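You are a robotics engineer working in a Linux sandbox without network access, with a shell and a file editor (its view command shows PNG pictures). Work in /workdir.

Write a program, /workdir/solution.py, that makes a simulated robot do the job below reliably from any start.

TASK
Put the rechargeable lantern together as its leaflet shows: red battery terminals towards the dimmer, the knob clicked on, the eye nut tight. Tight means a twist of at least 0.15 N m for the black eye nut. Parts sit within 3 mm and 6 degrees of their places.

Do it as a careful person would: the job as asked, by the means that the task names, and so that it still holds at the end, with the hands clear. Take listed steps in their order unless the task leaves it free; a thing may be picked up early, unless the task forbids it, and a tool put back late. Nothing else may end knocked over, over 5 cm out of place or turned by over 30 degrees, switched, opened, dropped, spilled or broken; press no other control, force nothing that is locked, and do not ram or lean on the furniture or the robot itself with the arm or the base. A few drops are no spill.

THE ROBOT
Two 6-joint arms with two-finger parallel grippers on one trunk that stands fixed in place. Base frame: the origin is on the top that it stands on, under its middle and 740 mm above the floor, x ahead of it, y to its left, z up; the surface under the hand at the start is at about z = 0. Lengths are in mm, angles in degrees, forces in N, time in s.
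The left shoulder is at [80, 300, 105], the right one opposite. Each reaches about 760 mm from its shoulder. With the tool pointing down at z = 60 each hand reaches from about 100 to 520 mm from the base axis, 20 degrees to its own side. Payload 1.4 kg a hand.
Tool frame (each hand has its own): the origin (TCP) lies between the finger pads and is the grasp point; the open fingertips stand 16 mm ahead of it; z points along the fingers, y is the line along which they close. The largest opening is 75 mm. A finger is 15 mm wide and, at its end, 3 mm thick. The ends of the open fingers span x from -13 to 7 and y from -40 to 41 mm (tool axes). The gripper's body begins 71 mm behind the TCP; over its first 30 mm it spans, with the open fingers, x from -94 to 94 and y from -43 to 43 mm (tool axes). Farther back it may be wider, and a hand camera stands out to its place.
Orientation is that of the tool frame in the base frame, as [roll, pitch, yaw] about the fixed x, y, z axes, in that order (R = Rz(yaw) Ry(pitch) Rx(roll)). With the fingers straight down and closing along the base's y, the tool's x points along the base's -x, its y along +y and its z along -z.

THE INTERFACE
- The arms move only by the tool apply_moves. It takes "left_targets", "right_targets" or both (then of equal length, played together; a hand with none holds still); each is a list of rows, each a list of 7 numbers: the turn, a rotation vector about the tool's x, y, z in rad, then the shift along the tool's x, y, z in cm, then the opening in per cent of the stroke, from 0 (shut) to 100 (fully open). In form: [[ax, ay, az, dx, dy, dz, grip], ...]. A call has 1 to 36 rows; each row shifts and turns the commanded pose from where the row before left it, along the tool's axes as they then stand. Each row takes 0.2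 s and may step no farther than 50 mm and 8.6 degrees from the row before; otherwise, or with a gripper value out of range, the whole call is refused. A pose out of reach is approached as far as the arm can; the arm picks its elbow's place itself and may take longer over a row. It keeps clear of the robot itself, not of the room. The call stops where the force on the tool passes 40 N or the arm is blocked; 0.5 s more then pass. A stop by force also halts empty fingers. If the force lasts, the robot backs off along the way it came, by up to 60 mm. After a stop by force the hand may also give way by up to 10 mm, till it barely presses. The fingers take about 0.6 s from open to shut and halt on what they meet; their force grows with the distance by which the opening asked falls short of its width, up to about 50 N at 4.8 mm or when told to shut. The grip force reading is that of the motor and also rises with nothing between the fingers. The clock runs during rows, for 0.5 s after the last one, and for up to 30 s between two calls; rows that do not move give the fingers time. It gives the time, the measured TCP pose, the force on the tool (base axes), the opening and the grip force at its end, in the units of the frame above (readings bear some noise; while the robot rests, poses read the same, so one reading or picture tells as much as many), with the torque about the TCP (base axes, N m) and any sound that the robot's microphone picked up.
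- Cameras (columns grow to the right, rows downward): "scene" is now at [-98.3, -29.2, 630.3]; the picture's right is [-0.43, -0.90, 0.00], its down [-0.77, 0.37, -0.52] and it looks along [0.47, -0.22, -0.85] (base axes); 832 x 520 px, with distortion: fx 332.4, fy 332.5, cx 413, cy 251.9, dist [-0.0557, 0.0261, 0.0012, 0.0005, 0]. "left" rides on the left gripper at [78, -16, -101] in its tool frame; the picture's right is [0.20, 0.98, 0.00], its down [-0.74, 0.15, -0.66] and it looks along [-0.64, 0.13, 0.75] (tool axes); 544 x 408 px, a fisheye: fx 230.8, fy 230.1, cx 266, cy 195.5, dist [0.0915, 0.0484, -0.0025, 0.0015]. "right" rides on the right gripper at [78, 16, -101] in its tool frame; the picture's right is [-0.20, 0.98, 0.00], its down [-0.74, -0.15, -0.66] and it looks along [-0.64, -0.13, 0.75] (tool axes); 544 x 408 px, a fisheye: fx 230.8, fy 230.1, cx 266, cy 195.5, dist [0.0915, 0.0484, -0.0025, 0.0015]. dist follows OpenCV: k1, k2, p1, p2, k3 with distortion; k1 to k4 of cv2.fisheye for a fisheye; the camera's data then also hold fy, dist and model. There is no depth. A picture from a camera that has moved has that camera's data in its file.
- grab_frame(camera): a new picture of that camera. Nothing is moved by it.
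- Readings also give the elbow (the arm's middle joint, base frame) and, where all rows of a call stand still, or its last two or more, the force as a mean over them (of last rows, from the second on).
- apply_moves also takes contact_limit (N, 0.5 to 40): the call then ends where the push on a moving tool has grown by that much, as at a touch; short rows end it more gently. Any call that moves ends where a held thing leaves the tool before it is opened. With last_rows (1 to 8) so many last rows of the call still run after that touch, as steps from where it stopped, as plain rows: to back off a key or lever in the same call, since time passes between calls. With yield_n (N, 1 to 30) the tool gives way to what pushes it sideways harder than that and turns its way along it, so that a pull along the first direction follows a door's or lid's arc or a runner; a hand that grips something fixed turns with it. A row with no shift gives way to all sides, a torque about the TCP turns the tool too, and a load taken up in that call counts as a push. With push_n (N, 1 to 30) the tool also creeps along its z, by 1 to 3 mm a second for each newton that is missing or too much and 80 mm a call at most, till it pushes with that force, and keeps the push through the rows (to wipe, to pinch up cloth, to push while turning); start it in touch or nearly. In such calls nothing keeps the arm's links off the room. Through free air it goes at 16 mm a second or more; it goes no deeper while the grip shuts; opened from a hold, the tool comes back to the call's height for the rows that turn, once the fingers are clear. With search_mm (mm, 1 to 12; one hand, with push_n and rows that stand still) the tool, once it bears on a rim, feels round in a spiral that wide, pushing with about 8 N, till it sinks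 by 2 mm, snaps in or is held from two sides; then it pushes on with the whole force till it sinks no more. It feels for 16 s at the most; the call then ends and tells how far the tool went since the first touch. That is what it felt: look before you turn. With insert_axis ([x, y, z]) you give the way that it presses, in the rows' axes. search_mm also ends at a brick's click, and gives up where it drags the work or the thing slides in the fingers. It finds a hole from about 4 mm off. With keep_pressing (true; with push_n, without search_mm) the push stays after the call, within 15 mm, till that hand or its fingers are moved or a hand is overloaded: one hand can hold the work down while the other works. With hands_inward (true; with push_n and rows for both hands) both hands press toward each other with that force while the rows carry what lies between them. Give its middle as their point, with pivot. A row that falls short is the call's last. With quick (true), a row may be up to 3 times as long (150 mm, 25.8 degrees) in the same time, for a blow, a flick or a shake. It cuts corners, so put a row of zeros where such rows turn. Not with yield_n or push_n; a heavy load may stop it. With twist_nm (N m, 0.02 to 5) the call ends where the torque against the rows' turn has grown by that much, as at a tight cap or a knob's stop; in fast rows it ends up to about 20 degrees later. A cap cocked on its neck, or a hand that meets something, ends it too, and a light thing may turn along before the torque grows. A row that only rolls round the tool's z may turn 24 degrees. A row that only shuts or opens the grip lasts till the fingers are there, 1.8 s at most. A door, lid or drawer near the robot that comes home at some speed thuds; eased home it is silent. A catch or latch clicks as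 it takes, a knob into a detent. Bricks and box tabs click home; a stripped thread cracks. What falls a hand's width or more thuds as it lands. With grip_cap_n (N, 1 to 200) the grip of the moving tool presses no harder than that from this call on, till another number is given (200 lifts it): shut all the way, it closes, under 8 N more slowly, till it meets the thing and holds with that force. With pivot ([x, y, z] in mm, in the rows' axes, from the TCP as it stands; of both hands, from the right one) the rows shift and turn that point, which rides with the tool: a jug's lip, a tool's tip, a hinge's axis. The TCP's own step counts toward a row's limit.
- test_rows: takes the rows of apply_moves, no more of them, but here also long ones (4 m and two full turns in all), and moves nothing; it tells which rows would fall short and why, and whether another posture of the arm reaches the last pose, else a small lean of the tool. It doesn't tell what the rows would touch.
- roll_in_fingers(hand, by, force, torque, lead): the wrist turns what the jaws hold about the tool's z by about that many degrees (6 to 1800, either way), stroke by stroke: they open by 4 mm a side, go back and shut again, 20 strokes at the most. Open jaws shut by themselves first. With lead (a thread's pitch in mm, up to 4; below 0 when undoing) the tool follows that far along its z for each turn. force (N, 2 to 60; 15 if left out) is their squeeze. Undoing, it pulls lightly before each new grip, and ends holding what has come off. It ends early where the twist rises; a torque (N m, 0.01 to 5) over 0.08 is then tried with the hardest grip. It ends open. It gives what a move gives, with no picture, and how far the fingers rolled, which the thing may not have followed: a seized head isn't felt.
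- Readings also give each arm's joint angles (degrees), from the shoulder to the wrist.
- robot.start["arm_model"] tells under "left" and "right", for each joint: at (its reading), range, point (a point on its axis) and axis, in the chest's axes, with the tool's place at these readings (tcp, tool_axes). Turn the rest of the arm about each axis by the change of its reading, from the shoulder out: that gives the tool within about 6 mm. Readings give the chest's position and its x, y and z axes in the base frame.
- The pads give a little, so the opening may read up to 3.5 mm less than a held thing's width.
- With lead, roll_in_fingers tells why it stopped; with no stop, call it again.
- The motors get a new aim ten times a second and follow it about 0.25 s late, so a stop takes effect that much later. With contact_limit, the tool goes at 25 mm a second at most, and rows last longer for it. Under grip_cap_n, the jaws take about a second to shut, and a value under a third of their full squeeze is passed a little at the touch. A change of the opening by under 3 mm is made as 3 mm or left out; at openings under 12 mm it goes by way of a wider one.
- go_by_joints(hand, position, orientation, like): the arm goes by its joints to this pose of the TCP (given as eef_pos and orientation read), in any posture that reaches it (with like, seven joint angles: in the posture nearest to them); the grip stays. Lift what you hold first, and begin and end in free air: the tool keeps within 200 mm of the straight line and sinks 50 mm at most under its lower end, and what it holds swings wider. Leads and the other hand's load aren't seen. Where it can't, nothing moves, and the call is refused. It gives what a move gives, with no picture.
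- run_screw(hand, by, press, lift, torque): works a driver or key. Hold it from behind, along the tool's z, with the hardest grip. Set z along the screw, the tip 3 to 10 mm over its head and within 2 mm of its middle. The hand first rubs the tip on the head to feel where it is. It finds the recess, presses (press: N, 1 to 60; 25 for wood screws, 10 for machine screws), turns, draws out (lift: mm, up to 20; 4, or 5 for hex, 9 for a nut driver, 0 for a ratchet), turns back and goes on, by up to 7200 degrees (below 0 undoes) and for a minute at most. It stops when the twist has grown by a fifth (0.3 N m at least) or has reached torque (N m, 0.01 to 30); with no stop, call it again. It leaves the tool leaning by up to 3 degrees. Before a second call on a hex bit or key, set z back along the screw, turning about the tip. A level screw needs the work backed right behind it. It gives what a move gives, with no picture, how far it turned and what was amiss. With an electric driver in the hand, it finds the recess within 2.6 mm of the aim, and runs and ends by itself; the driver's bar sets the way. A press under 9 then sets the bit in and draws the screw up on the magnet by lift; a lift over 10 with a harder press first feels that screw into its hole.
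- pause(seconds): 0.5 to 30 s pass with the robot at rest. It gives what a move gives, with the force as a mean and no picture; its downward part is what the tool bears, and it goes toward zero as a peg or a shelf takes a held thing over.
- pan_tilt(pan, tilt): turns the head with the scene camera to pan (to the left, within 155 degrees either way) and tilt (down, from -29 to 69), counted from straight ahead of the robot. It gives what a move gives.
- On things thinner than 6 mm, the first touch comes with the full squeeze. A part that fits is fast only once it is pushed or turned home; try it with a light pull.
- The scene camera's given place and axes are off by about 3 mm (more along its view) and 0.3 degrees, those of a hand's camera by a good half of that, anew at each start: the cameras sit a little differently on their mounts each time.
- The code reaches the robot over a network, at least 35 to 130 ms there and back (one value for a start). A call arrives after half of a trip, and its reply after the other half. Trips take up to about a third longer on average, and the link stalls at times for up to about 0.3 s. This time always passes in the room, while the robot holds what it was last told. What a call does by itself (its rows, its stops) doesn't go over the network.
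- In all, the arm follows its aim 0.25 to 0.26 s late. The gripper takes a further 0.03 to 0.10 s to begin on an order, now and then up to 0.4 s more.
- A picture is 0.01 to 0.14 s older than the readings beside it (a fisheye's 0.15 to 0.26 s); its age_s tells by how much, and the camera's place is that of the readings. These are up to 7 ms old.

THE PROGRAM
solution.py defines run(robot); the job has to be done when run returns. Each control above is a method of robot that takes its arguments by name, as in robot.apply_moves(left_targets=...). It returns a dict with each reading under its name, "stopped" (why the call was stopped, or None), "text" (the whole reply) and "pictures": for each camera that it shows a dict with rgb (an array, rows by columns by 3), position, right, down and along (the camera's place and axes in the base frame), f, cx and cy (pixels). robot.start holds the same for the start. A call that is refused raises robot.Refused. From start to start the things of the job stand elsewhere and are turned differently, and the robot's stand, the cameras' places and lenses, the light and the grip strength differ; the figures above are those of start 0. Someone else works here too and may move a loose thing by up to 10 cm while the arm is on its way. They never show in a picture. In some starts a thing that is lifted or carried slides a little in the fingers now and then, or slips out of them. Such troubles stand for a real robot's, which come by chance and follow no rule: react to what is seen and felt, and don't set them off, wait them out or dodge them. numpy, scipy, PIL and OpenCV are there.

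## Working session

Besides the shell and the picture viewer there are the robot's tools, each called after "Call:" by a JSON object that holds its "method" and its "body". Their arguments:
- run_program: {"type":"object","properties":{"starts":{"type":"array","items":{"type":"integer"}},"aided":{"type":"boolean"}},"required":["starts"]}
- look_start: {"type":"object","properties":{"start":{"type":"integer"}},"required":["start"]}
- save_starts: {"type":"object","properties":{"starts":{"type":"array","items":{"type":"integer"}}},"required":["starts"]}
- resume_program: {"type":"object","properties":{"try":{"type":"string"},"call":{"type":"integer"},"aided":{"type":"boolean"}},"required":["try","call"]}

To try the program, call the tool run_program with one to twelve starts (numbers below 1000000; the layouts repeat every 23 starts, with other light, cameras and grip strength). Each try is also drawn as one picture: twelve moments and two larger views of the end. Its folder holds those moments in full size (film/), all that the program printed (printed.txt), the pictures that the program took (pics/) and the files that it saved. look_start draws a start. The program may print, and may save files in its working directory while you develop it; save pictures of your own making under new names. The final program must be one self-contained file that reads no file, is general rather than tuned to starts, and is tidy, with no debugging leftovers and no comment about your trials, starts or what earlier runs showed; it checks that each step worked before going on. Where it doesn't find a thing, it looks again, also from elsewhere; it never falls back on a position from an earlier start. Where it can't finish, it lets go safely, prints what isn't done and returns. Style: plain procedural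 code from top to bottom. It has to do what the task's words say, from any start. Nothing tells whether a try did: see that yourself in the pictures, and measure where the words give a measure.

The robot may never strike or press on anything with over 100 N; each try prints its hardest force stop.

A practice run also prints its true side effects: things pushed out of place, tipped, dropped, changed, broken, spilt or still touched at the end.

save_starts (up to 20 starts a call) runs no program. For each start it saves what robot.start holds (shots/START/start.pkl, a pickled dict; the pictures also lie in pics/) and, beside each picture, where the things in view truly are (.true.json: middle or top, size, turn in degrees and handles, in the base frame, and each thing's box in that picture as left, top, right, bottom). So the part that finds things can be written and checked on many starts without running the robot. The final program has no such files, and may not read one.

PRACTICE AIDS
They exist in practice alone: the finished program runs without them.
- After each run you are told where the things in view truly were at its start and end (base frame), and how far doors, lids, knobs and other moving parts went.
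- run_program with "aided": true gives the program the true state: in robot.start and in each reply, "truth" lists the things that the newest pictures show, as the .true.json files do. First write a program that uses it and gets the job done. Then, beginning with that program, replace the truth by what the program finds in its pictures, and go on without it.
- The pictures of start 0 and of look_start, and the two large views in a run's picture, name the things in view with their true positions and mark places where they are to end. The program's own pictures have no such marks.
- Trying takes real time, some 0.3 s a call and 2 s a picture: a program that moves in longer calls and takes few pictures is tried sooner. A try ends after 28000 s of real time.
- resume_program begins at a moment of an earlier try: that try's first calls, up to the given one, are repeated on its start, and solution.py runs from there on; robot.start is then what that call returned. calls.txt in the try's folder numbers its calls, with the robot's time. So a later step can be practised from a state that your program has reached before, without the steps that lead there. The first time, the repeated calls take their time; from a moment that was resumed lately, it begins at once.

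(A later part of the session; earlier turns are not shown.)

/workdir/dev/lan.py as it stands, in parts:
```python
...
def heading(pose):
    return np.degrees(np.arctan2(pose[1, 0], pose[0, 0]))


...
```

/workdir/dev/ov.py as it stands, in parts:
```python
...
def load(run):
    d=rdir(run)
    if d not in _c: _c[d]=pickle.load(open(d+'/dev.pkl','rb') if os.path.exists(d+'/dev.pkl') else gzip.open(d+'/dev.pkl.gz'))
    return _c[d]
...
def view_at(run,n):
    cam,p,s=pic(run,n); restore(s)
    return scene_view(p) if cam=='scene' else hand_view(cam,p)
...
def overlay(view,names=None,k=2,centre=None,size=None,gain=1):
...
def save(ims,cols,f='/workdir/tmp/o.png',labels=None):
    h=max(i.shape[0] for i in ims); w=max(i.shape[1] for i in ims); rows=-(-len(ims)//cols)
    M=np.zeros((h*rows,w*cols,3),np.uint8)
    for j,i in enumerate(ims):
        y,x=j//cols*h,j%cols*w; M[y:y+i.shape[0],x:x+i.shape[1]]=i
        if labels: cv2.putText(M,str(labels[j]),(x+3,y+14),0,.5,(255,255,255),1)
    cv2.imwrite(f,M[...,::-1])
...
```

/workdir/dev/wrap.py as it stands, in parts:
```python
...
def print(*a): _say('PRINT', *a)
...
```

```bash
cd /workdir; for r in 100 101 102 103 104 105 106 107 108 111 112 47; do echo "=== $r"; grep -E "PRINT|!!" runs/022_start$r/log.txt | sed 's/  */ /g' | cut -c1-150 | head -24; done
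```

```text
=== 100
[ 332] PRINT Trying again: the first battery does not go into its seat.
[ 586] PRINT Trying again: the right hand cannot reach that far.
[ 708] PRINT Trying again: the right hand cannot reach that far.
[ 829] PRINT Trying again: the right hand cannot reach that far.
[ 953] PRINT Trying again: the right hand cannot reach that far.
[1076] PRINT Trying again: the right hand cannot reach that far.
[1205] PRINT Trying again: the right hand cannot reach that far.
[1308] PRINT Trying again: the right hand cannot reach that far.
[1412] PRINT Trying again: the right hand cannot reach that far.
=== 101
[ 67] !! right hand would fall short: row 36 (row 36: the arm would meet the robot's body; short by 9.0 mm and 0.0 degrees; no clear posture reaches t
[ 67] PRINT Trying again: the right arm would meet the robot.
[ 294] !! stopped in row 7 (right hand): the held thing left the tool; the commanded pose is now the measured one
[ 294] PRINT Trying again: the right hand was stopped: stopped in row 7 (right hand): the held thing left the tool; the commanded pose is now the meas
[ 318] PRINT Trying again: the deck cannot be seated as it is held.
[ 365] PRINT Trying again: the base does not show.
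[ 410] PRINT Trying again: the base does not show.
[ 454] PRINT Trying again: the base does not show.
[ 501] PRINT Trying again: the base does not show.
[ 545] PRINT Trying again: the base does not show.
[ 551] !! stopped in row 10 (right hand): the force on the tool passed its limit at 40 N (the readings are from after the stop); the commanded pose is
[ 551] PRINT Trying again: the right hand was stopped: stopped in row 10 (right hand): the force on the tool passed its limit at 40 N (the readings ar
[ 588] PRINT Trying again: the base does not show.
[ 633] PRINT Trying again: the base does not show.
[ 677] PRINT Trying again: the base does not show.
[ 721] PRINT Trying again: the base does not show.
[ 767] PRINT Trying again: the base does not show.
[ 773] !! stopped in row 6 (right hand): the held thing left the tool; the commanded pose is now the measured one
[ 773] PRINT Trying again: the right hand was stopped: stopped in row 6 (right hand): the held thing left the tool; the commanded pose is now the meas
[ 773] PRINT Stopped, as there were too many mishaps. Not done: deck, knob, reflector, column, globe, hood, nut.
=== 102
[ 159] !! stopped in row 11 (right hand): the held thing left the tool; the commanded pose is now the measured one
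[ 159] PRINT Trying again: the right hand was stopped: stopped in row 11 (right hand): the held thing left the tool; the commanded pose is now the mea
[ 163] !! right hand out of reach, approached as far as the arm can: row 6 (row 6: the arm would meet the other arm; short by 5.0 mm and 0.0 degrees)
[ 163] PRINT Trying again: the right hand was stopped: out of reach.
[ 165] !! right hand out of reach, approached as far as the arm can: row 2 (row 2: the arm would meet the other arm; short by 7.0 mm and 0.0 degrees)
[ 165] PRINT Trying again: the right hand was stopped: out of reach.
[ 167] !! right hand out of reach, approached as far as the arm can: row 2 (row 2: the arm would meet the other arm; short by 6.0 mm and 0.0 degrees)
[ 167] PRINT Trying again: the right hand was stopped: out of reach.
[ 169] !! right hand out of reach, approached as far as the arm can: row 2 (row 2: the arm would meet the other arm; short by 7.0 mm and 0.0 degrees)
[ 169] PRINT Trying again: the right hand was stopped: out of reach.
[ 171] !! right hand out of reach, approached as far as the arm can: row 2 (row 2: the arm would meet the other arm; short by 7.0 mm and 0.0 degrees)
[ 171] PRINT Trying again: the right hand was stopped: out of reach.
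[ 173] !! right hand out of reach, approached as far as the arm can: row 2 (row 2: the arm would meet the other arm; short by 6.0 mm and 0.0 degrees)
[ 173] PRINT Trying again: the right hand was stopped: out of reach.
[ 175] !! right hand out of reach, approached as far as the arm can: row 2 (row 2: the arm would meet the other arm; short by 6.0 mm and 0.0 degrees)
[ 175] PRINT Trying again: the right hand was stopped: out of reach.
[ 177] !! right hand out of reach, approached as far as the arm can: row 2 (row 2: the arm would meet the other arm; short by 6.0 mm and 0.0 degrees)
[ 177] PRINT Trying again: the right hand was stopped: out of reach.
[ 179] !! right hand out of reach, approached as far as the arm can: row 2 (row 2: the arm would meet the other arm; short by 6.0 mm and 0.0 degrees)
[ 179] PRINT Trying again: the right hand was stopped: out of reach.
[ 181] !! right hand out of reach, approached as far as the arm can: row 2 (row 2: the arm would meet the other arm; short by 7.0 mm and 0.0 degrees)
[ 181] PRINT Trying again: the right hand was stopped: out of reach.
[ 183] !! right hand out of reach, approached as far as the arm can: row 2 (row 2: the arm would meet the other arm; short by 6.0 mm and 0.0 degrees)
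[ 183] PRINT Trying again: the right hand was stopped: out of reach.
=== 103
[ 354] !! heard: snap
[ 638] PRINT Trying again: the reflector does not go into its seat.
[ 782] PRINT Trying again: the base does not show.
[ 856] PRINT Trying again: the right hand cannot reach that far.
[ 860] !! stopped in row 7 (right hand): the held thing left the tool; the commanded pose is now the measured one
[ 860] PRINT Trying again: the right hand was stopped: stopped in row 7 (right hand): the held thing left the tool; the commanded pose is now the meas
[ 884] PRINT Trying again: the right hand cannot reach that far.
[1250] PRINT The lantern is together.
=== 104
[ 122] !! stopped in row 7 (right hand): the held thing left the tool; the commanded pose is now the measured one
[ 122] PRINT Trying again: the right hand was stopped: stopped in row 7 (right hand): the held thing left the tool; the commanded pose is now the meas
[ 258] PRINT Stopped, as the second battery does not show. Not done: second battery, dimmer, deck, knob, reflector, column, globe, hood, nut.
=== 105
[ 332] PRINT Trying again: the first battery does not go into its seat.
[ 362] !! stopped in row 8 (right hand): the held thing left the tool; the commanded pose is now the measured one
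[ 362] PRINT Trying again: the right hand was stopped: stopped in row 8 (right hand): the held thing left the tool; the commanded pose is now the meas
[ 465] PRINT Trying again: the first battery cannot be seated as it is held.
[ 809] PRINT Stopped, as the second battery does not show. Not done: second battery, dimmer, deck, knob, reflector, column, globe, hood, nut.
=== 106
[ 54] PRINT Trying again: the first battery cannot be seated as it is held.
[ 92] PRINT Trying again: the first battery cannot be seated as it is held.
[ 125] PRINT Trying again: the first battery cannot be seated as it is held.
[ 159] PRINT Trying again: the first battery cannot be seated as it is held.
[ 554] !! heard: snap
[ 806] PRINT Trying again: no free way for the left hand.
[ 814] PRINT Trying again: no free way for the left hand.
[ 822] PRINT Trying again: no free way for the left hand.
[ 830] PRINT Trying again: no free way for the left hand.
[ 838] PRINT Trying again: no free way for the left hand.
[ 846] PRINT Trying again: no free way for the left hand.
[ 854] PRINT Trying again: no free way for the left hand.
[ 862] PRINT Trying again: no free way for the left hand.
[ 870] PRINT Trying again: no free way for the left hand.
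[ 878] PRINT Trying again: no free way for the left hand.
[ 886] PRINT Trying again: no free way for the left hand.
[ 894] PRINT Trying again: no free way for the left hand.
[ 902] PRINT Trying again: no free way for the left hand.
[ 910] PRINT Trying again: no free way for the left hand.
[ 910] PRINT Stopped, as there were too many mishaps. Not done: nut.
=== 107
[ 88] PRINT Trying again: the first battery cannot be seated as it is held.
[ 133] PRINT Trying again: the base does not show.
[ 176] PRINT Trying again: the base does not show.
[ 459] PRINT Trying again: the first battery does not go into its seat.
[ 758] PRINT Trying again: the first battery does not go into its seat.
[1036] PRINT Trying again: the first battery does not go into its seat.
[1316] PRINT Trying again: the first battery does not go into its seat.
=== 108
[ 488] PRINT Trying again: the dimmer does not go into its seat.
[ 775] !! heard: snap
[1280] PRINT The lantern is together.
=== 111
[ 110] PRINT Trying again: the base does not show.
[ 236] PRINT Trying again: the base does not show.
[ 702] !! heard: snap
[1239] PRINT The lantern is together.
=== 112
[ 46] !! stopped in row 8 (right hand): the held thing left the tool; the commanded pose is now the measured one
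[ 46] PRINT Trying again: the right hand was stopped: stopped in row 8 (right hand): the held thing left the tool; the commanded pose is now the measu
[ 69] !! stopped in row 26 (right hand): the held thing left the tool; the commanded pose is now the measured one
[ 69] PRINT Trying again: the right hand was stopped: stopped in row 26 (right hand): the held thing left the tool; the commanded pose is now the meas
[ 450] !! heard: snap
[ 997] PRINT The lantern is together.
=== 47
[ 368] !! heard: snap
[ 877] PRINT The lantern is together.
```

```bash
cd /workdir/dev; python3 mv.py 22_100 22_101 22_102 22_103 22_104 22_105 22_106 22_107 22_108 22_111 22_112 22_47 2>&1 | cut -c1-160 | head -80; cat ov.py tr.py fz.py
```

```text
== 22_100
== 22_101
== 22_102
== 22_103
860 lantern hood [ 716. -259.   24.] (call 858 ) -> [ 702. -286.   14.] 3.0 0 near 43 129
== 22_104
122 blue battery [285. -24.  67.] (call 119 ) -> [254. -19.  11.] 173.0 90 near 28 160
== 22_105
380 blue battery [ 358. -454.   74.] (call 336 ) -> [ 387. -449.   11.] -168.0 90 near 18 159
== 22_106
== 22_107
== 22_108
== 22_111
== 22_112
== 22_47
384 reflector ring [ 437. -316.    7.] (call 383 ) -> [ 497. -325.    7.] 81.0 0 near 141 94
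from util import *
import sys,copy,os,gzip
STATE=('arms','things','room','table_shades','mistakes','covariance')
def restore(s):
    s=copy.deepcopy(s)
    for k in s:
        g=getattr(L,k)
        if isinstance(g,dict): g.clear(); g.update(s[k])
        else: g[:]=s[k]
    for a in arms.values(): a.setdefault('barred',[])
    for k in ('fixed','clutter'):
        if k in room: room[k]=[p if len(p)==10 else solid(p[0],p[1],p[7],*p[2:7],p[8]) for p in room[k]]
_c={}
def rdir(run):
    if '_' in str(run) and '/' not in str(run): a,b=run.split('_'); return f'/workdir/runs/{int(a):03d}_start{b}'
    return run if '/' in str(run) else sorted(glob.glob(f'/workdir/runs/{int(run):03d}_*'))[0]
def load(run):
    d=rdir(run)
    if d not in _c: _c[d]=pickle.load(open(d+'/dev.pkl','rb') if os.path.exists(d+'/dev.pkl') else gzip.open(d+'/dev.pkl.gz'))
    return _c[d]
def grabs(run): return [c for c in load(run)['calls'] if c[1]=='grab_frame']
def pic(run,n):
    g=grabs(run); k=[c[0] for c in g].index(n); c=g[k]; cam=c[2]['camera']
    fs=sorted((f for f in glob.glob(rdir(run)+'/pics/*.png') if not os.path.basename(f).startswith('000')),key=lambda f:int(os.path.basename(f).split('_')[0]))
    f=fs[k+len(fs)-len(g)]; assert cam in f,(f,cam,len(fs),len(g))
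    return cam,{**c[3]['pic'],'rgb':cv2.imread(f)[...,::-1].copy()},c[3]['state']
def view_at(run,n):
    cam,p,s=pic(run,n); restore(s)
    return scene_view(p) if cam=='scene' else hand_view(cam,p)
def edges(im,view,name,k,col=(255,255,0),local=None):
    local=inv(view['pose'])@located(name) if local is None else local
    try: pts=outline(view,shape_of(name),local,neighbours(view,name))[0]
    except Exception as e: return
    for u,v in (pixels(view,moved(local,pts))+.5)*k: cv2.circle(im,(int(u),int(v)),0 if k<3 else 1,col,-1)
def overlay(view,names=None,k=2,centre=None,size=None,gain=1):
    im=cv2.resize(np.uint8((view['rgb']*float(gain)).clip(0,255)),None,fx=k,fy=k,interpolation=cv2.INTER_CUBIC)
    for n in (things if names is None else names):
        c=moved(inv(view['pose']),middle(n)[None])[0]
        if c[2]>0: edges(im,view,n,k,(0,255,255) if things[n]['on'] in HANDS else (255,255,0))
    if centre is not None:
        u,v=pixels(view,moved(inv(view['pose']),middle(centre)[None]))[0]*k
        im=cv2.getRectSubPix(im,(size*k,size*k),(float(int(u)),float(int(v))))
    return im
def save(ims,cols,f='/workdir/tmp/o.png',labels=None):
    h=max(i.shape[0] for i in ims); w=max(i.shape[1] for i in ims); rows=-(-len(ims)//cols)
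    M=np.zeros((h*rows,w*cols,3),np.uint8)
    for j,i in enumerate(ims):
        y,x=j//cols*h,j%cols*w; M[y:y+i.shape[0],x:x+i.shape[1]]=i
        if labels: cv2.putText(M,str(labels[j]),(x+3,y+14),0,.5,(255,255,255),1)
    cv2.imwrite(f,M[...,::-1])
def diag(view,name,k=4,size=120,gain=1.2,refit=5,local=None,centre=None):
    local=inv(view['pose'])@located(name) if local is None else local; r=None
    if refit:
        r=fit(view,name,local,refit); local=r['local'] if r else local
    im=cv2.resize(np.uint8((view['rgb']*float(gain)).clip(0,255)),None,fx=k,fy=k,interpolation=cv2.INTER_CUBIC)
    pts,out,sides,rim=outline(view,shape_of(name),local,neighbours(view,name))
    if len(pts):
        uv=pixels(view,moved(local,pts)); off,sure=find_edges(view,uv,out,sides,2)
        for p,o,f,s,sd in zip(uv,out,off,sure,sides.T):
            plain=COLOUR[sd[0]]!=COLOUR[sd[1]]
            col=(0,0,255) if s<(.25 if plain else .08) else (255,0,255) if abs(f)>1 else (0,255,0) if plain else (0,255,255)
            a=(p+.5)*k; b=(p+o*f*(s>.05)+.5)*k
            cv2.line(im,tuple(np.int32(a).tolist()),tuple(np.int32(b).tolist()),col,1); cv2.circle(im,tuple(np.int32(a).tolist()),1,col,-1)
    c=np.array([[0,0,HEIGHT[name]/2]]) if centre is None else np.array([centre])
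    u,v=pixels(view,moved(local,c))[0]*k
    im=cv2.getRectSubPix(im,(size*k,size*k),(float(int(u)),float(int(v))))
    cv2.putText(im,f"{name} q{r['quality']:.2f} s{r['surprise']:.0f}" if r else name,(60,14),0,.5,(255,255,0),1)
    return im
if __name__=='__main__':
    # ov.py run centre|- size k n...
    run,centre,size,k=sys.argv[1],sys.argv[2].replace('_',' '),int(sys.argv[3]),int(sys.argv[4]); ns=[int(x) for x in sys.argv[5:]]
    gain=float(os.environ.get('GAIN',1))
    ims=[overlay(view_at(run,n),[] if os.environ.get('RAW') else None,k,None if centre=='-' else centre,size,gain) for n in ns]
    save(ims,max(1,min(len(ims),1500//ims[0].shape[1])),labels=ns)
from ov import *
import sys
# tr.py run from to word... : true poses as they change
r,a,b=sys.argv[1],int(sys.argv[2]),int(sys.argv[3]); last=None
for n,k,kw,c in load(r)['calls']:
    t=c.get('truth')
    if t and a<=n<=b:
        s=[(x['name'][-6:],*[int(v) for v in x['centre']],int(x['yaw']),x['tilt'],x['foot_top_z'][0]) for x in t if any(w in x['name'] for w in sys.argv[4:])]
        if s!=last: print(n,k[:5],*s, [c.get(h+'_finger_gap') for h in HANDS])
        last=s
import sys; sys.path.insert(0,'/workdir/dev')
from ov import *
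r,a,b,h,w=sys.argv[1],int(sys.argv[2]),int(sys.argv[3]),sys.argv[4],sys.argv[5]
for n,k,kw,c in load(r)['calls']:
    t=c.get('truth')
    if t and a<=n<=b and h+'_eef_pos' in c:
        x=min([x for x in t if w in x['name']],key=lambda x:norm(np.array(x['centre'])-c[h+'_eef_pos']))
        B=[x for x in t if 'base' in x['name']]
        print(n,x['centre'],x['yaw'],x['tilt'],x['foot_top_z'],B and (B[0]['centre'][:2],B[0]['yaw']),c[h+'_eef_pos'],c[h+'_ft_force'])
```

```bash
cd /workdir/dev; ./lg 22_104 105 135; echo; python3 tr.py 22_104 110 135 battery; echo ----; ./lg 22_112 35 80; python3 tr.py 22_112 35 90 battery base
```

```text
[ 107] -> True errors [ 0.23 0.19 0.2 1.44 -0.07 -2.35] [ 0.9 -0.51 0.12 0.17 0.04 0.08]
[ 107] plan_part(second battery,10)
[ 107] -> (right,(3,19,0),None) tilt 35
[ 107] pick(right,second battery,(3,19,0))
[ 111] refine(right,first battery) -> True q0.75 s3 d[ 0.29 0.12 -0.26 -0.17 -0.15 -0.03] [26.18 3.06 3.94] tilt [-0.19 0.16]
[ 113] settle(right,<270.1,-21.6,60.8,-24>,2) err [-0.06 0.26 -0.81] [0. 0.05 0.06]
[ 114] refine(right,first battery) -> True q0.77 s5 d[ 0.13 0.06 -0.24 -0.16 -0.1 0.08] [26.31 3.12 3.66] tilt [-0.29 0.34]
[ 116] settle(right,<270.0,-21.6,35.8,-24>,1.1) err [-0.42 -0.47 0.6 ] [-0.14 0.12 -0.13]
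[ 117] refine(right,second battery,6) -> True q0.98 s4 <276.9,-24.7,0.0,-24>
[ 118] set_gap(right,0){'grip_cap_n': 35} gap 49.6 force 33.7
[ 120] check_hold(right,second battery) -> right q0.94 s1 d[ 0.08 -0.42 0.26 -0.41 0.04 -0.04] held [-12.83 0.42 34.33] mid [277.09 -25.13 68.22] yaw -23 tilt 1.0 TRUE [2
[ 120] mount(right,second battery)
[ 122] !! stopped in row 7 (right hand): the held thing left the tool; the commanded pose is now the measured one
[ 122] TROUBLE in travel the right hand was stopped: stopped in row 7 (right hand): the held thing left the tool; the commanded pose is now the measured one
[ 122] TROUBLE in approach_seat the right hand was stopped: stopped in row 7 (right hand): the held thing left the tool; the commanded pose is now the measured one
[ 122] TROUBLE in seat the right hand was stopped: stopped in row 7 (right hand): the held thing left the tool; the commanded pose is now the measured one
[ 122] TROUBLE in mount the right hand was stopped: stopped in row 7 (right hand): the held thing left the tool; the commanded pose is now the measured one
[ 122] TROUBLE in place_part the right hand was stopped: stopped in row 7 (right hand): the held thing left the tool; the commanded pose is now the measured one
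[ 122] PRINT Trying again: the right hand was stopped: stopped in row 7 (right hand): the held thing left the tool; the commanded pose is now the measured one.
[ 122] recover()
[ 123] let_go(right)
[ 131] sight(right,second battery) -> False m0.35 q0.25 s9 <308.3,-49.5,0.0,0>
[ 131] sight(right,second battery){'far': True} -> False m0.35 q0.25 s3 <308.3,-49.5,0.0,0>
[ 131] -> False 
[ 134] sight(right,second battery) -> False m0.36 q0.36 s7 <308.3,-49.5,-0.0,-0>
[ 134] sight(right,second battery){'far': True} -> False m0.36 q0.36 s0 <308.3,-49.5,-0.0,-0>
[ 134] refine(right,first battery) -> True q0.76 s1 d[-0.04 0.02 -0.07 -0.04 0.03 0.03] [26.29 3.12 3.53] tilt [-0.23 0.38]
[ 134] -> False 

110 apply ('attery', 285, -24, 17, -24, 0, 0.0) [62.5, 75.1]
111 grab_ ('attery', 232, -210, 21, 128, 0, 4.0) ('attery', 285, -24, 17, -24, 0, 0.0) [None, None]
119 apply ('attery', 232, -210, 21, 128, 0, 4.0) ('attery', 285, -24, 67, -24, 1, 50.0) [49.6, 75.1]
122 apply ('attery', 232, -210, 21, 128, 0, 4.0) ('attery', 254, -19, 11, 173, 90, 0.0) [0.0, 75.1]
----
[ 39] settle(right,<554.6,-250.7,160.6,174>,2) err [0.59 0.44 0.19] [ 0.03 0.01 -0.08]
[ 43] settle(right,<554.6,-250.7,135.6,174>,1.1) err [-0.19 0.45 0.02] [-0.21 0.01 -0.06]
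[ 44] refine(right,base,6) -> True q0.81 s0 <557.7,-251.0,-0.0,-76>
[ 45] set_gap(right,0){'grip_cap_n': 35} gap 5.0 force 34.5
[ 46] !! stopped in row 8 (right hand): the held thing left the tool; the commanded pose is now the measured one
[ 46] TROUBLE in pick the right hand was stopped: stopped in row 8 (right hand): the held thing left the tool; the commanded pose is now the measured one
[ 46] TROUBLE in place_base the right hand was stopped: stopped in row 8 (right hand): the held thing left the tool; the commanded pose is now the measured one
[ 46] PRINT Trying again: the right hand was stopped: stopped in row 8 (right hand): the held thing left the tool; the commanded pose is now the measured one.
[ 46] recover()
[ 47] let_go(right)
[ 52] place_base()
[ 55] -> True errors [-0.22 -0.37 0.63 -0.83 0.99 1.42] [-0.65 1.69 -1.01 0.11 -0.17 -0.16]
[ 55] plan_base()
[ 55] -> (right,(0,6,24),<320.0,-480.0,0.0,-120>) 
[ 55] pick(right,base,(0,6,24))
[ 61] settle(right,<552.4,-252.9,160.6,163>,2) err [ 0.29 0.2 -1.48] [ 0.05 0.05 -0.06]
[ 63] settle(right,<551.3,-250.3,135.6,163>,1.1) err [-0.25 0.31 0.07] [ 0.02 0.16 -0.09]
[ 64] refine(right,base,6) -> True q0.82 s1 <554.4,-251.3,0.0,-77>
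[ 65] set_gap(right,0){'grip_cap_n': 35} gap 4.8 force 34.5
[ 67] check_hold(right,base) -> right q0.86 s2 d[-0.65 -0.12 0.07 -0.39 0.66 -0.17] held [ 64.48 0.34 118.95] mid [ 554.11 -252.1 131.39] yaw -77 tilt 1.4 TRUE [549.0, -2
[ 67] put_down(right,base,<320.0,-480.0,0.0,-120>)
[ 69] !! stopped in row 26 (right hand): the held thing left the tool; the commanded pose is now the measured one
[ 69] TROUBLE in travel the right hand was stopped: stopped in row 26 (right hand): the held thing left the tool; the commanded pose is now the measured one
[ 69] TROUBLE in put_down the right hand was stopped: stopped in row 26 (right hand): the held thing left the tool; the commanded pose is now the measured one
[ 69] TROUBLE in place_base the right hand was stopped: stopped in row 26 (right hand): the held thing left the tool; the commanded pose is now the measured one
[ 69] PRINT Trying again: the right hand was stopped: stopped in row 26 (right hand): the held thing left the tool; the commanded pose is now the measured one.
[ 69] recover()
[ 70] let_go(right)
[ 75] place_base()
[ 78] -> True errors [-0.25 -0.26 0.45 -0.8 0.93 1.4 ] [-0.6 1.68 -1.01 0.1 -0.19 -0.17]
[ 78] plan_base()
[ 78] TRUTH [('tern base', [299.0, -466.0, 79.0], -120.0, 0, [0.0, 159.0])]
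35 apply ('n base', 554, -247, 79, -75, 0, 0.0) ('attery', 233, -247, 17, -47, 0, 0.0) ('attery', 154, 138, 17, -103, 0, 0.0) [19.1, 75.0]
46 apply ('n base', 552, -246, 79, -76, 0, 0.0) ('attery', 233, -247, 17, -47, 0, 0.0) ('attery', 154, 138, 17, -103, 0, 0.0) [0.0, 75.0]
65 apply ('n base', 551, -247, 80, -77, 0, 0.0) ('attery', 233, -247, 17, -47, 0, 0.0) ('attery', 154, 138, 17, -103, 0, 0.0) [4.8, 75.0]
66 apply ('n base', 549, -247, 131, -77, 1, 51.0) ('attery', 233, -247, 17, -47, 0, 0.0) ('attery', 154, 138, 17, -103, 0, 0.0) [4.8, 75.0]
69 apply ('n base', 299, -466, 79, -120, 0, 0.0) ('attery', 233, -247, 17, -47, 0, 0.0) ('attery', 154, 138, 17, -103, 0, 0.0) [0.0, 75.0]
90 apply ('n base', 299, -466, 79, -120, 0, 0.0) ('attery', 233, -247, 17, -48, 0, 0.0) ('attery', 154, 138, 17, -103, 0, 0.0) [49.5, 75.0]
```

```bash
cd /workdir/dev; ./lg 22_101 283 368 | head -70; python3 tr.py 22_101 283 368 deck base
```

```text
[ 283] -> True errors [ 0.83 0.09 0.45 0.1 1.37 -5.45] [-1.88 1.42 -2.09 -0.09 -0.21 -0.04]
[ 283] plan_part(deck,10)
[ 283] -> (right,(0,17,4),None) tilt 25
[ 283] pick(right,deck,(0,17,4))
[ 289] settle(right,<199.8,-14.2,65.7,-27>,2) err [-0.25 -0.66 1.16] [-0.45 -0.09 0.01]
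[ 291] settle(right,<199.8,-14.3,40.7,-27>,1.1) err [-0.35 -0.26 0.43] [0.16 0.12 0.07]
[ 292] refine(right,deck,6) -> True q0.97 s2 <205.0,-17.0,-0.0,-67>
[ 293] set_gap(right,0){'grip_cap_n': 35} gap 26.9 force 31.5
[ 294] !! stopped in row 7 (right hand): the held thing left the tool; the commanded pose is now the measured one
[ 294] TROUBLE in pick the right hand was stopped: stopped in row 7 (right hand): the held thing left the tool; the commanded pose is now the measured one
[ 294] TROUBLE in place_part the right hand was stopped: stopped in row 7 (right hand): the held thing left the tool; the commanded pose is now the measured one
[ 294] PRINT Trying again: the right hand was stopped: stopped in row 7 (right hand): the held thing left the tool; the commanded pose is now the measured one.
[ 294] recover()
[ 295] let_go(right)
[ 303] -> True errors [ 0.82 0.18 0.42 0.1 1.38 -5.47] [-1.86 1.3 -2.06 -0.1 -0.2 -0.03]
[ 303] plan_part(deck,10)
[ 303] -> (right,(0,17,4),None) tilt 25
[ 303] pick(right,deck,(0,17,4))
[ 308] settle(right,<199.4,-15.8,65.8,-28>,2) err [ 0.7 -0.05 1.44] [ 0.2 -0.32 0.13]
[ 310] settle(right,<199.3,-15.7,40.8,-28>,1.1) err [0.22 1. 0.35] [0.09 0.02 0. ]
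[ 311] refine(right,deck,6) -> True q0.96 s2 <204.5,-18.6,0.0,-68>
[ 312] set_gap(right,0){'grip_cap_n': 35} gap 26.9 force 31.7
[ 314] check_hold(right,deck) -> right q0.91 s2 d[ 0.27 -0.19 0.25 0.83 -0.09 0.07] held [-12.4 0.3 39.12] mid [204.32 -19.26 67.81] yaw -68 tilt 0.9 TRUE [208.0, -15.0, 
[ 314] mount(right,deck)
[ 317] check_hold(right,deck) -> right q0.86 s2 d[-0.01 -0.12 -0.15 -0.08 0.4 0.06] held [-12.54 0.38 39.22] mid [ 402.09 -492.64 183.01] yaw -129 tilt 0.8 TRUE [403.0, -
[ 318] sight(right,base) -> False m0.24 <302.4,-495.9,0.1,-130>
[ 318] refine(right,second battery) -> False q0.37 s2 d[ 0.09 -0.13 -0.02 -0.1 0.02 0.05] [-26.4 3.1 4.12] tilt [ 0.65 -0.11]
[ 318] TROUBLE in approach_seat the deck cannot be seated as it is held
[ 318] TROUBLE in seat the deck cannot be seated as it is held
[ 318] TROUBLE in mount the deck cannot be seated as it is held
[ 318] TROUBLE in place_part the deck cannot be seated as it is held
[ 318] PRINT Trying again: the deck cannot be seated as it is held.
[ 318] recover()
[ 320] put_down(right,deck,<320.0,-120.0,0.0,60>)
[ 324] check_hold(right,deck) -> right q0.95 s1 d[-0.15 -0.04 -0.03 -0.16 0.08 -0.13] held [-12.71 0.25 39.19] mid [ 316.99 -119.98 74.1 ] yaw 60 tilt 0.5 TRUE [320.0, -1
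[ 328] settle(right,<320.1,-125.3,46.9,100>,1.5) err [-1.53 -0.33 -2.84] [ 0.44 -0.12 0.33]
[ 329] let_go(right)
[ 337] -> True errors [ 0.78 0.14 0.43 0.09 1.32 -5.5 ] [-1.93 1.23 -1.95 -0.07 -0.21 -0.01]
[ 337] plan_part(deck,10)
[ 337] -> (right,(0,15,22),None) tilt 15
[ 337] pick(right,deck,(0,15,22))
[ 343] settle(right,<317.9,-117.4,66.2,-81>,2) err [0.19 1.12 1.17] [ 0.03 -0. -0.29]
[ 345] settle(right,<317.9,-117.5,41.2,-82>,1.1) err [-0.22 -0.49 0.46] [ 0.31 -0.12 0.02]
[ 346] refine(right,deck,6) -> True q0.94 s3 <318.6,-122.1,-0.0,58>
[ 347] set_gap(right,0){'grip_cap_n': 35} gap 26.9 force 31.6
[ 349] check_hold(right,deck) -> right q0.94 s1 d[-0.11 0.34 -0.15 0.11 0.14 -0.66] held [-6.9 0.31 40.2 ] mid [ 319.14 -122.2 71.5 ] yaw 58 tilt 0.0 TRUE [322.0, -119.0,
[ 349] mount(right,deck)
[ 352] check_hold(right,deck) -> right q0.89 s1 d[-0.03 0.04 -0.07 -0.14 -0.05 -0.33] held [-6.92 0.36 40.27] mid [ 351.72 -545.09 179.18] yaw 48 tilt 0.5 TRUE [352.0, -5
[ 353] sight(right,base) -> False m0.00 <302.4,-498.2,0.1,48>
[ 353] sight(right,base){'far': True} -> False m0.10 <302.4,-498.2,0.1,48>
[ 353] -> False 
[ 356] check_hold(right,deck) -> right q0.90 s0 d[-0.01 0.01 -0.02 -0.05 -0.02 -0.14] held [-6.92 0.38 40.29] mid [ 351.67 -547.38 181.6 ] yaw 48 tilt 0.4 TRUE [352.0, -5
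[ 357] sight(right,base) -> False m0.00 <302.4,-498.2,0.1,48>
[ 357] sight(right,base){'far': True} -> False m0.09 <302.4,-498.2,0.1,48>
[ 357] -> False 
[ 360] check_hold(right,deck) -> right q0.94 s0 d[ 0.04 -0.03 -0.09 -0.03 -0.15 -0.04] held [-6.95 0.33 40.37] mid [ 301.23 -498.35 179.39] yaw 48 tilt 0.4 TRUE [301.0, -
[ 361] sight(right,base) -> False m0.00 <302.4,-498.2,0.1,48>
[ 361] sight(right,base){'far': True} -> False m0.11 <302.4,-498.2,0.1,48>
[ 361] -> False 
[ 364] check_hold(right,deck) -> right q0.94 s0 d[ 0.03 -0.01 -0.06 -0.03 -0.09 -0.02] held [-6.98 0.3 40.43] mid [ 303.06 -497.63 180.66] yaw 48 tilt 0.5 TRUE [302.0, -4
[ 365] sight(right,base) -> False m0.00 <302.4,-498.2,0.1,48>
[ 365] sight(right,base){'far': True} -> False m0.11 <302.4,-498.2,0.1,48>
[ 365] -> False 
[ 365] TROUBLE in approach_seat the base does not show
[ 365] TROUBLE in seat the base does not show
[ 365] TROUBLE in mount the base does not show
[ 365] TROUBLE in place_part the base does not show
[ 365] PRINT Trying again: the base does not show.
[ 365] recover()
[ 367] put_down(right,deck,<320.0,-120.0,0.0,60>)
283 grab_ ('n base', 301, -492, 79, -131, 0, 0.0) ('n deck', 210, -14, 18, -69, 0, 0.0) [None, None]
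294 apply ('n base', 301, -492, 79, -131, 0, 0.0) ('n deck', 209, -15, 18, -69, 0, 0.0) [0.0, 35.4]
313 apply ('n base', 301, -492, 79, -131, 0, 0.0) ('n deck', 208, -15, 67, -69, 1, 48.0) [26.9, 35.4]
316 apply ('n base', 301, -492, 79, -131, 0, 0.0) ('n deck', 403, -488, 185, -131, 2, 164.0) [26.9, 35.4]
322 apply ('n base', 301, -492, 79, -131, 0, 0.0) ('n deck', 242, -201, 116, 106, 16, 79.0) [26.9, 35.4]
323 apply ('n base', 301, -492, 79, -131, 0, 0.0) ('n deck', 320, -118, 76, 57, 2, 57.0) [26.9, 35.4]
325 apply ('n base', 301, -492, 79, -131, 0, 0.0) ('n deck', 328, -121, 28, 57, 3, 7.0) [26.9, 35.4]
326 apply ('n base', 301, -492, 79, -131, 0, 0.0) ('n deck', 326, -120, 25, 57, 2, 6.0) [26.9, 35.4]
327 apply ('n base', 301, -492, 79, -131, 0, 0.0) ('n deck', 324, -119, 24, 57, 2, 5.0) [26.9, 35.4]
328 apply ('n base', 301, -492, 79, -131, 0, 0.0) ('n deck', 323, -119, 23, 57, 1, 3.0) [26.9, 35.4]
329 apply ('n base', 301, -492, 79, -131, 0, 0.0) ('n deck', 322, -119, 19, 58, 2, 0.0) [26.9, 35.4]
331 apply ('n base', 301, -492, 79, -131, 0, 0.0) ('n deck', 323, -119, 18, 58, 0, 0.0) [33.0, 35.4]
332 apply ('n base', 301, -492, 79, -131, 0, 0.0) ('n deck', 322, -119, 18, 58, 0, 0.0) [33.0, 35.4]
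347 apply ('n base', 301, -492, 79, -131, 0, 0.0) ('n deck', 322, -119, 18, 57, 0, 0.0) [26.9, 35.4]
348 apply ('n base', 301, -492, 79, -131, 0, 0.0) ('n deck', 321, -119, 71, 57, 0, 53.0) [26.9, 35.4]
349 grab_ ('n base', 301, -492, 79, -131, 0, 0.0) ('n deck', 322, -119, 71, 57, 0, 53.0) [None, None]
351 apply ('n base', 301, -492, 79, -131, 0, 0.0) ('n deck', 352, -541, 179, 48, 2, 159.0) [26.9, 35.4]
355 apply ('n base', 301, -492, 79, -131, 0, 0.0) ('n deck', 352, -543, 181, 48, 2, 161.0) [26.9, 35.4]
359 apply ('n base', 301, -492, 79, -131, 0, 0.0) ('n deck', 301, -493, 180, 48, 2, 160.0) [26.9, 35.4]
363 apply ('n base', 301, -492, 79, -131, 0, 0.0) ('n deck', 302, -494, 181, 48, 2, 161.0) [26.9, 35.4]
```

```bash
cd /workdir/dev; SKIP='glide|sink|park\(|^ ' ./lg 22_106 44 56 | cut -c1-200; echo; SKIP='glide|sink|park\(|^ |travel' ./lg 22_107 82 89| cut -c1-200; python3 tr.py 22_107 60 90 base | tail -2; SKIP='glide|sink|park\(|^ |travel' ./lg 22_111 92 111| cut -c1-200; python3 tr.py 22_111 60 110 base | tail -2
```

```text
[ 44] sight(right,first battery) -> True m0.69 q0.80 s0 <422.3,-233.7,0.0,25>
[ 44] sight(right,hood) -> True m0.85 q0.96 s4 <361.2,-156.2,0.1,-0>
[ 44] sight(right,second battery) -> True m0.69 q0.83 s1 <257.9,-242.0,-0.0,81>
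[ 44] sight(right,globe) -> True m0.84 q0.96 s1 <507.9,-212.0,-0.0,-0>
[ 44] sight(right,reflector) -> True m0.85 q0.84 s0 <471.6,-370.5,0.0,0>
[ 44] sight(right,column) -> False m0.54 q0.41 s12 <636.9,-381.7,0.0,0>
[ 44] -> True 
[ 46] settle(right,<428.2,-245.7,33.3,115>,1.1) err [ 0.72 -0.5 -0.47] [-0.13 -0.13 0.18]
[ 47] refine(right,first battery,6) -> True q0.73 s7 <422.4,-233.1,-0.0,25>
[ 48] set_gap(right,0){'grip_cap_n': 35} gap 21.6 force 31.6
[ 50] check_hold(right,first battery) -> right q0.81 s6 d[-1.1 -0.15 -0.23 -0.03 1.05 0.05] held [ 9.6 -1.1 35.51] mid [ 424.85 -233.82 69.09] yaw 25 tilt 1.0 TRUE [409.0
[ 50] -> True 
[ 50] mount(right,first battery)
[ 50] seat(right,first battery)
[ 50] approach_seat(right,first battery)
[ 52] travel(right,[54, 16, 99, 75, 87, 12]) miss [-0.08 -0.06 0.08 -0.48 0.11 0.06]
[ 53] check_hold(right,first battery) -> right q0.79 s5 d[ 0.45 -0.04 0.52 -0.08 -0.13 -0.01] held [ 9.65 -0.63 35.01] mid [185.47 -90.16 67.01] yaw 131 tilt 0.4 TRUE [17
[ 53] look(right,base)
[ 54] sight(right,base) -> True m0.90 q0.86 s4 q0.82 s4 <203.6,-109.4,0.0,-6>
[ 54] sight(right,deck) -> True m1.00 q0.96 s0 <206.8,74.8,-0.0,39>
[ 54] sight(right,hood) -> True m0.92 q0.89 s2 <361.2,-156.1,0.1,-0>
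[ 54] sight(right,second battery) -> True m0.77 q0.84 s4 <258.1,-241.9,-0.1,81>
[ 54] -> True 
[ 54] TROUBLE in approach_seat the first battery cannot be seated as it is held
[ 54] TROUBLE in seat the first battery cannot be seated as it is held
[ 54] TROUBLE in mount the first battery cannot be seated as it is held
[ 54] TROUBLE in place_part the first battery cannot be seated as it is held
[ 54] PRINT Trying again: the first battery cannot be seated as it is held.
[ 54] recover()
[ 55] back_off(right)
[ 56] put_down(right,first battery,<380.0,-280.0,0.0,0>)

[ 82] sight(right,base) -> True m0.92 q0.81 s7 q0.74 s7 <284.9,5.8,0.1,-103>
[ 82] sight(right,deck) -> True m0.82 q0.86 s3 <162.7,-207.2,-0.0,-32>
[ 82] sight(right,dimmer) -> True m0.69 q0.70 s2 <155.3,-74.7,0.0,57>
[ 82] -> True 
[ 87] check_hold(right,first battery) -> right q0.83 s21 d[ 1.02 -0.17 0.53 -0.24 -1.05 0.08] held [ 6.92 0.01 33.51] mid [278.56 -19.57 66.07] yaw -102 tilt 1.2 TRUE [27
[ 87] look(right,base)
[ 88] sight(right,base) -> True m0.76 q0.90 s8 q0.87 s7 <285.0,5.8,0.1,167>
[ 88] sight(right,deck) -> True m0.87 q0.92 s2 <163.0,-207.0,-0.0,-32>
[ 88] sight(right,second battery) -> True m0.59 q0.79 s1 <250.4,121.2,-0.0,148>
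[ 88] sight(right,dimmer) -> True m0.73 q0.81 s4 <155.5,-74.4,0.0,57>
[ 88] -> True 
[ 88] TROUBLE in approach_seat the first battery cannot be seated as it is held
[ 88] TROUBLE in seat the first battery cannot be seated as it is held
[ 88] TROUBLE in mount the first battery cannot be seated as it is held
[ 88] TROUBLE in place_part the first battery cannot be seated as it is held
[ 88] PRINT Trying again: the first battery cannot be seated as it is held.
[ 88] recover()
[ 89] back_off(right)
60 apply ('n base', 277, 8, 79, 33, 0, 0.0) [74.9, 74.9]
[ 92] set_gap(left,0){'grip_cap_n': 35} gap 49.6 force 31.3
[ 94] check_hold(left,first battery) -> left q0.70 s1 d[-0.11 -0.25 0.06 0.01 -0.35 0.49] held [23.15 0.25 28.61] mid [338.75 142.79 66.21] yaw 150 tilt 1.1 TRUE [336.0, 
[ 94] -> True 
[ 94] mount(left,first battery)
[ 94] seat(left,first battery)
[ 94] approach_seat(left,first battery)
[ 97] check_hold(left,first battery) -> left q0.95 s0 d[ 0.03 0.07 0.11 0.07 -0.03 0.03] held [23.08 0.18 28.51] mid [231.62 -45.91 178.85] yaw 92 tilt 0.4 TRUE [229.0, -
[ 97] look(left,base)
[ 98] sight(left,base) -> False m0.27 <233.3,-72.9,0.0,92>
[ 98] sight(left,base){'far': True} -> False m0.39 q0.38 s2 q0.38 s2 <233.3,-72.9,0.0,92>
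[ 98] -> False 
[ 101] check_hold(left,first battery) -> left q0.95 s0 d[-0.02 0.02 0.03 0.11 -0.04 -0.01] held [23.05 0.16 28.51] mid [228.86 -47.01 183.66] yaw 91 tilt 0.2 TRUE [227.0,
[ 101] look(left,base)
[ 102] sight(left,base) -> False m0.15 <233.3,-72.9,0.0,92>
[ 102] sight(left,base){'far': True} -> False m0.39 q0.37 s2 <233.3,-72.9,0.0,92>
[ 102] -> False 
[ 105] check_hold(left,first battery) -> left q0.95 s0 d[-0.02 -0. 0.01 0.04 -0.01 0.02] held [23.03 0.17 28.52] mid [231.04 -47.17 184.24] yaw 92 tilt 0.1 TRUE [227.0, -
[ 105] look(left,base)
[ 106] sight(left,base) -> False m0.11 <233.3,-72.9,0.0,92>
[ 106] sight(left,base){'far': True} -> False m0.39 q0.47 s7 <233.3,-72.9,0.0,92>
[ 106] -> False 
[ 109] check_hold(left,first battery) -> left q0.71 s0 d[ 0.02 -0.02 -0.05 -0.05 -0.11 0.13] held [23.08 0.19 28.54] mid [229.26 -46.89 181.14] yaw 92 tilt 0.5 TRUE [227.
[ 109] look(left,base)
[ 110] sight(left,base) -> False m0.29 <233.3,-72.9,0.0,92>
[ 110] sight(left,base){'far': True} -> False m0.43 q0.45 s2 <233.3,-72.9,0.0,92>
[ 110] -> False 
[ 110] TROUBLE in approach_seat the base does not show
[ 110] TROUBLE in seat the base does not show
[ 110] TROUBLE in mount the base does not show
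[ 110] TROUBLE in place_part the base does not show
[ 110] PRINT Trying again: the base does not show.
[ 110] recover()
[ 111] back_off(right)
60 grab_ ('n base', 231, -74, 79, 91, 0, 0.0) [None, None]
```

```bash
cd /workdir/dev; cat > bt.py <<'E'
from ov import *
# base yaw estimate vs truth at each picture
for r in sys.argv[1:]:
    out=[]; last=None; T=None
    for n,k,kw,c in load(r)['calls']:
        for x in c.get('truth') or []:
            if 'base' in x['name'] and 'lantern' in x['name']: T=x
        if 'state' in c and T and 'base' in c['state']['things'] and c['state']['things']['base']['on'] is None:
            b=c['state']['things']['base']
            e=(round(((heading(b['pose'])-T['yaw']+180)%360-180)/5)*5) if b['turn known'] else None
            if e!=last: out.append((n,e))
            last=e
    print(r,out)
E
python3 bt.py 22_100 22_101 22_102 22_103 22_104 22_105 22_106 22_107 22_108 22_111 22_112 22_47
python3 - <<'E'
import sys; sys.path.insert(0,'/workdir/dev')
from ov import *
ims=[];lab=[]
for r,n in (('22_106',54),('22_107',82),('22_107',88),('22_111',98),('22_101',318),('22_107',133)):
    v=view_at(r,n); ims.append(overlay(v,[],2,'base',240)); lab.append(f'{r} {n}')
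save(ims,3,labels=lab)
E
```

```text
22_100 [(25, 0), (87, -130), (352, 0)]
22_101 [(27, 0), (324, 180)]
22_102 [(25, 0)]
22_103 [(25, 0)]
22_104 [(25, 0)]
22_105 [(25, 0), (413, None), (483, 0)]
22_106 [(25, 0), (60, -135), (97, 0), (131, -130), (164, 0), (518, 5), (569, 0), (665, 5), (747, 0), (750, 5), (777, 0)]
22_107 [(26, 0), (87, -135), (93, 135)]
22_108 [(26, 0)]
22_111 [(25, 0), (273, 5), (571, 0)]
22_112 [(25, 0), (55, None), (59, 0), (78, None), (81, 0), (977, 5), (984, 0)]
22_47 [(25, 0), (333, -5), (341, 0), (380, -5), (489, 0)]
```

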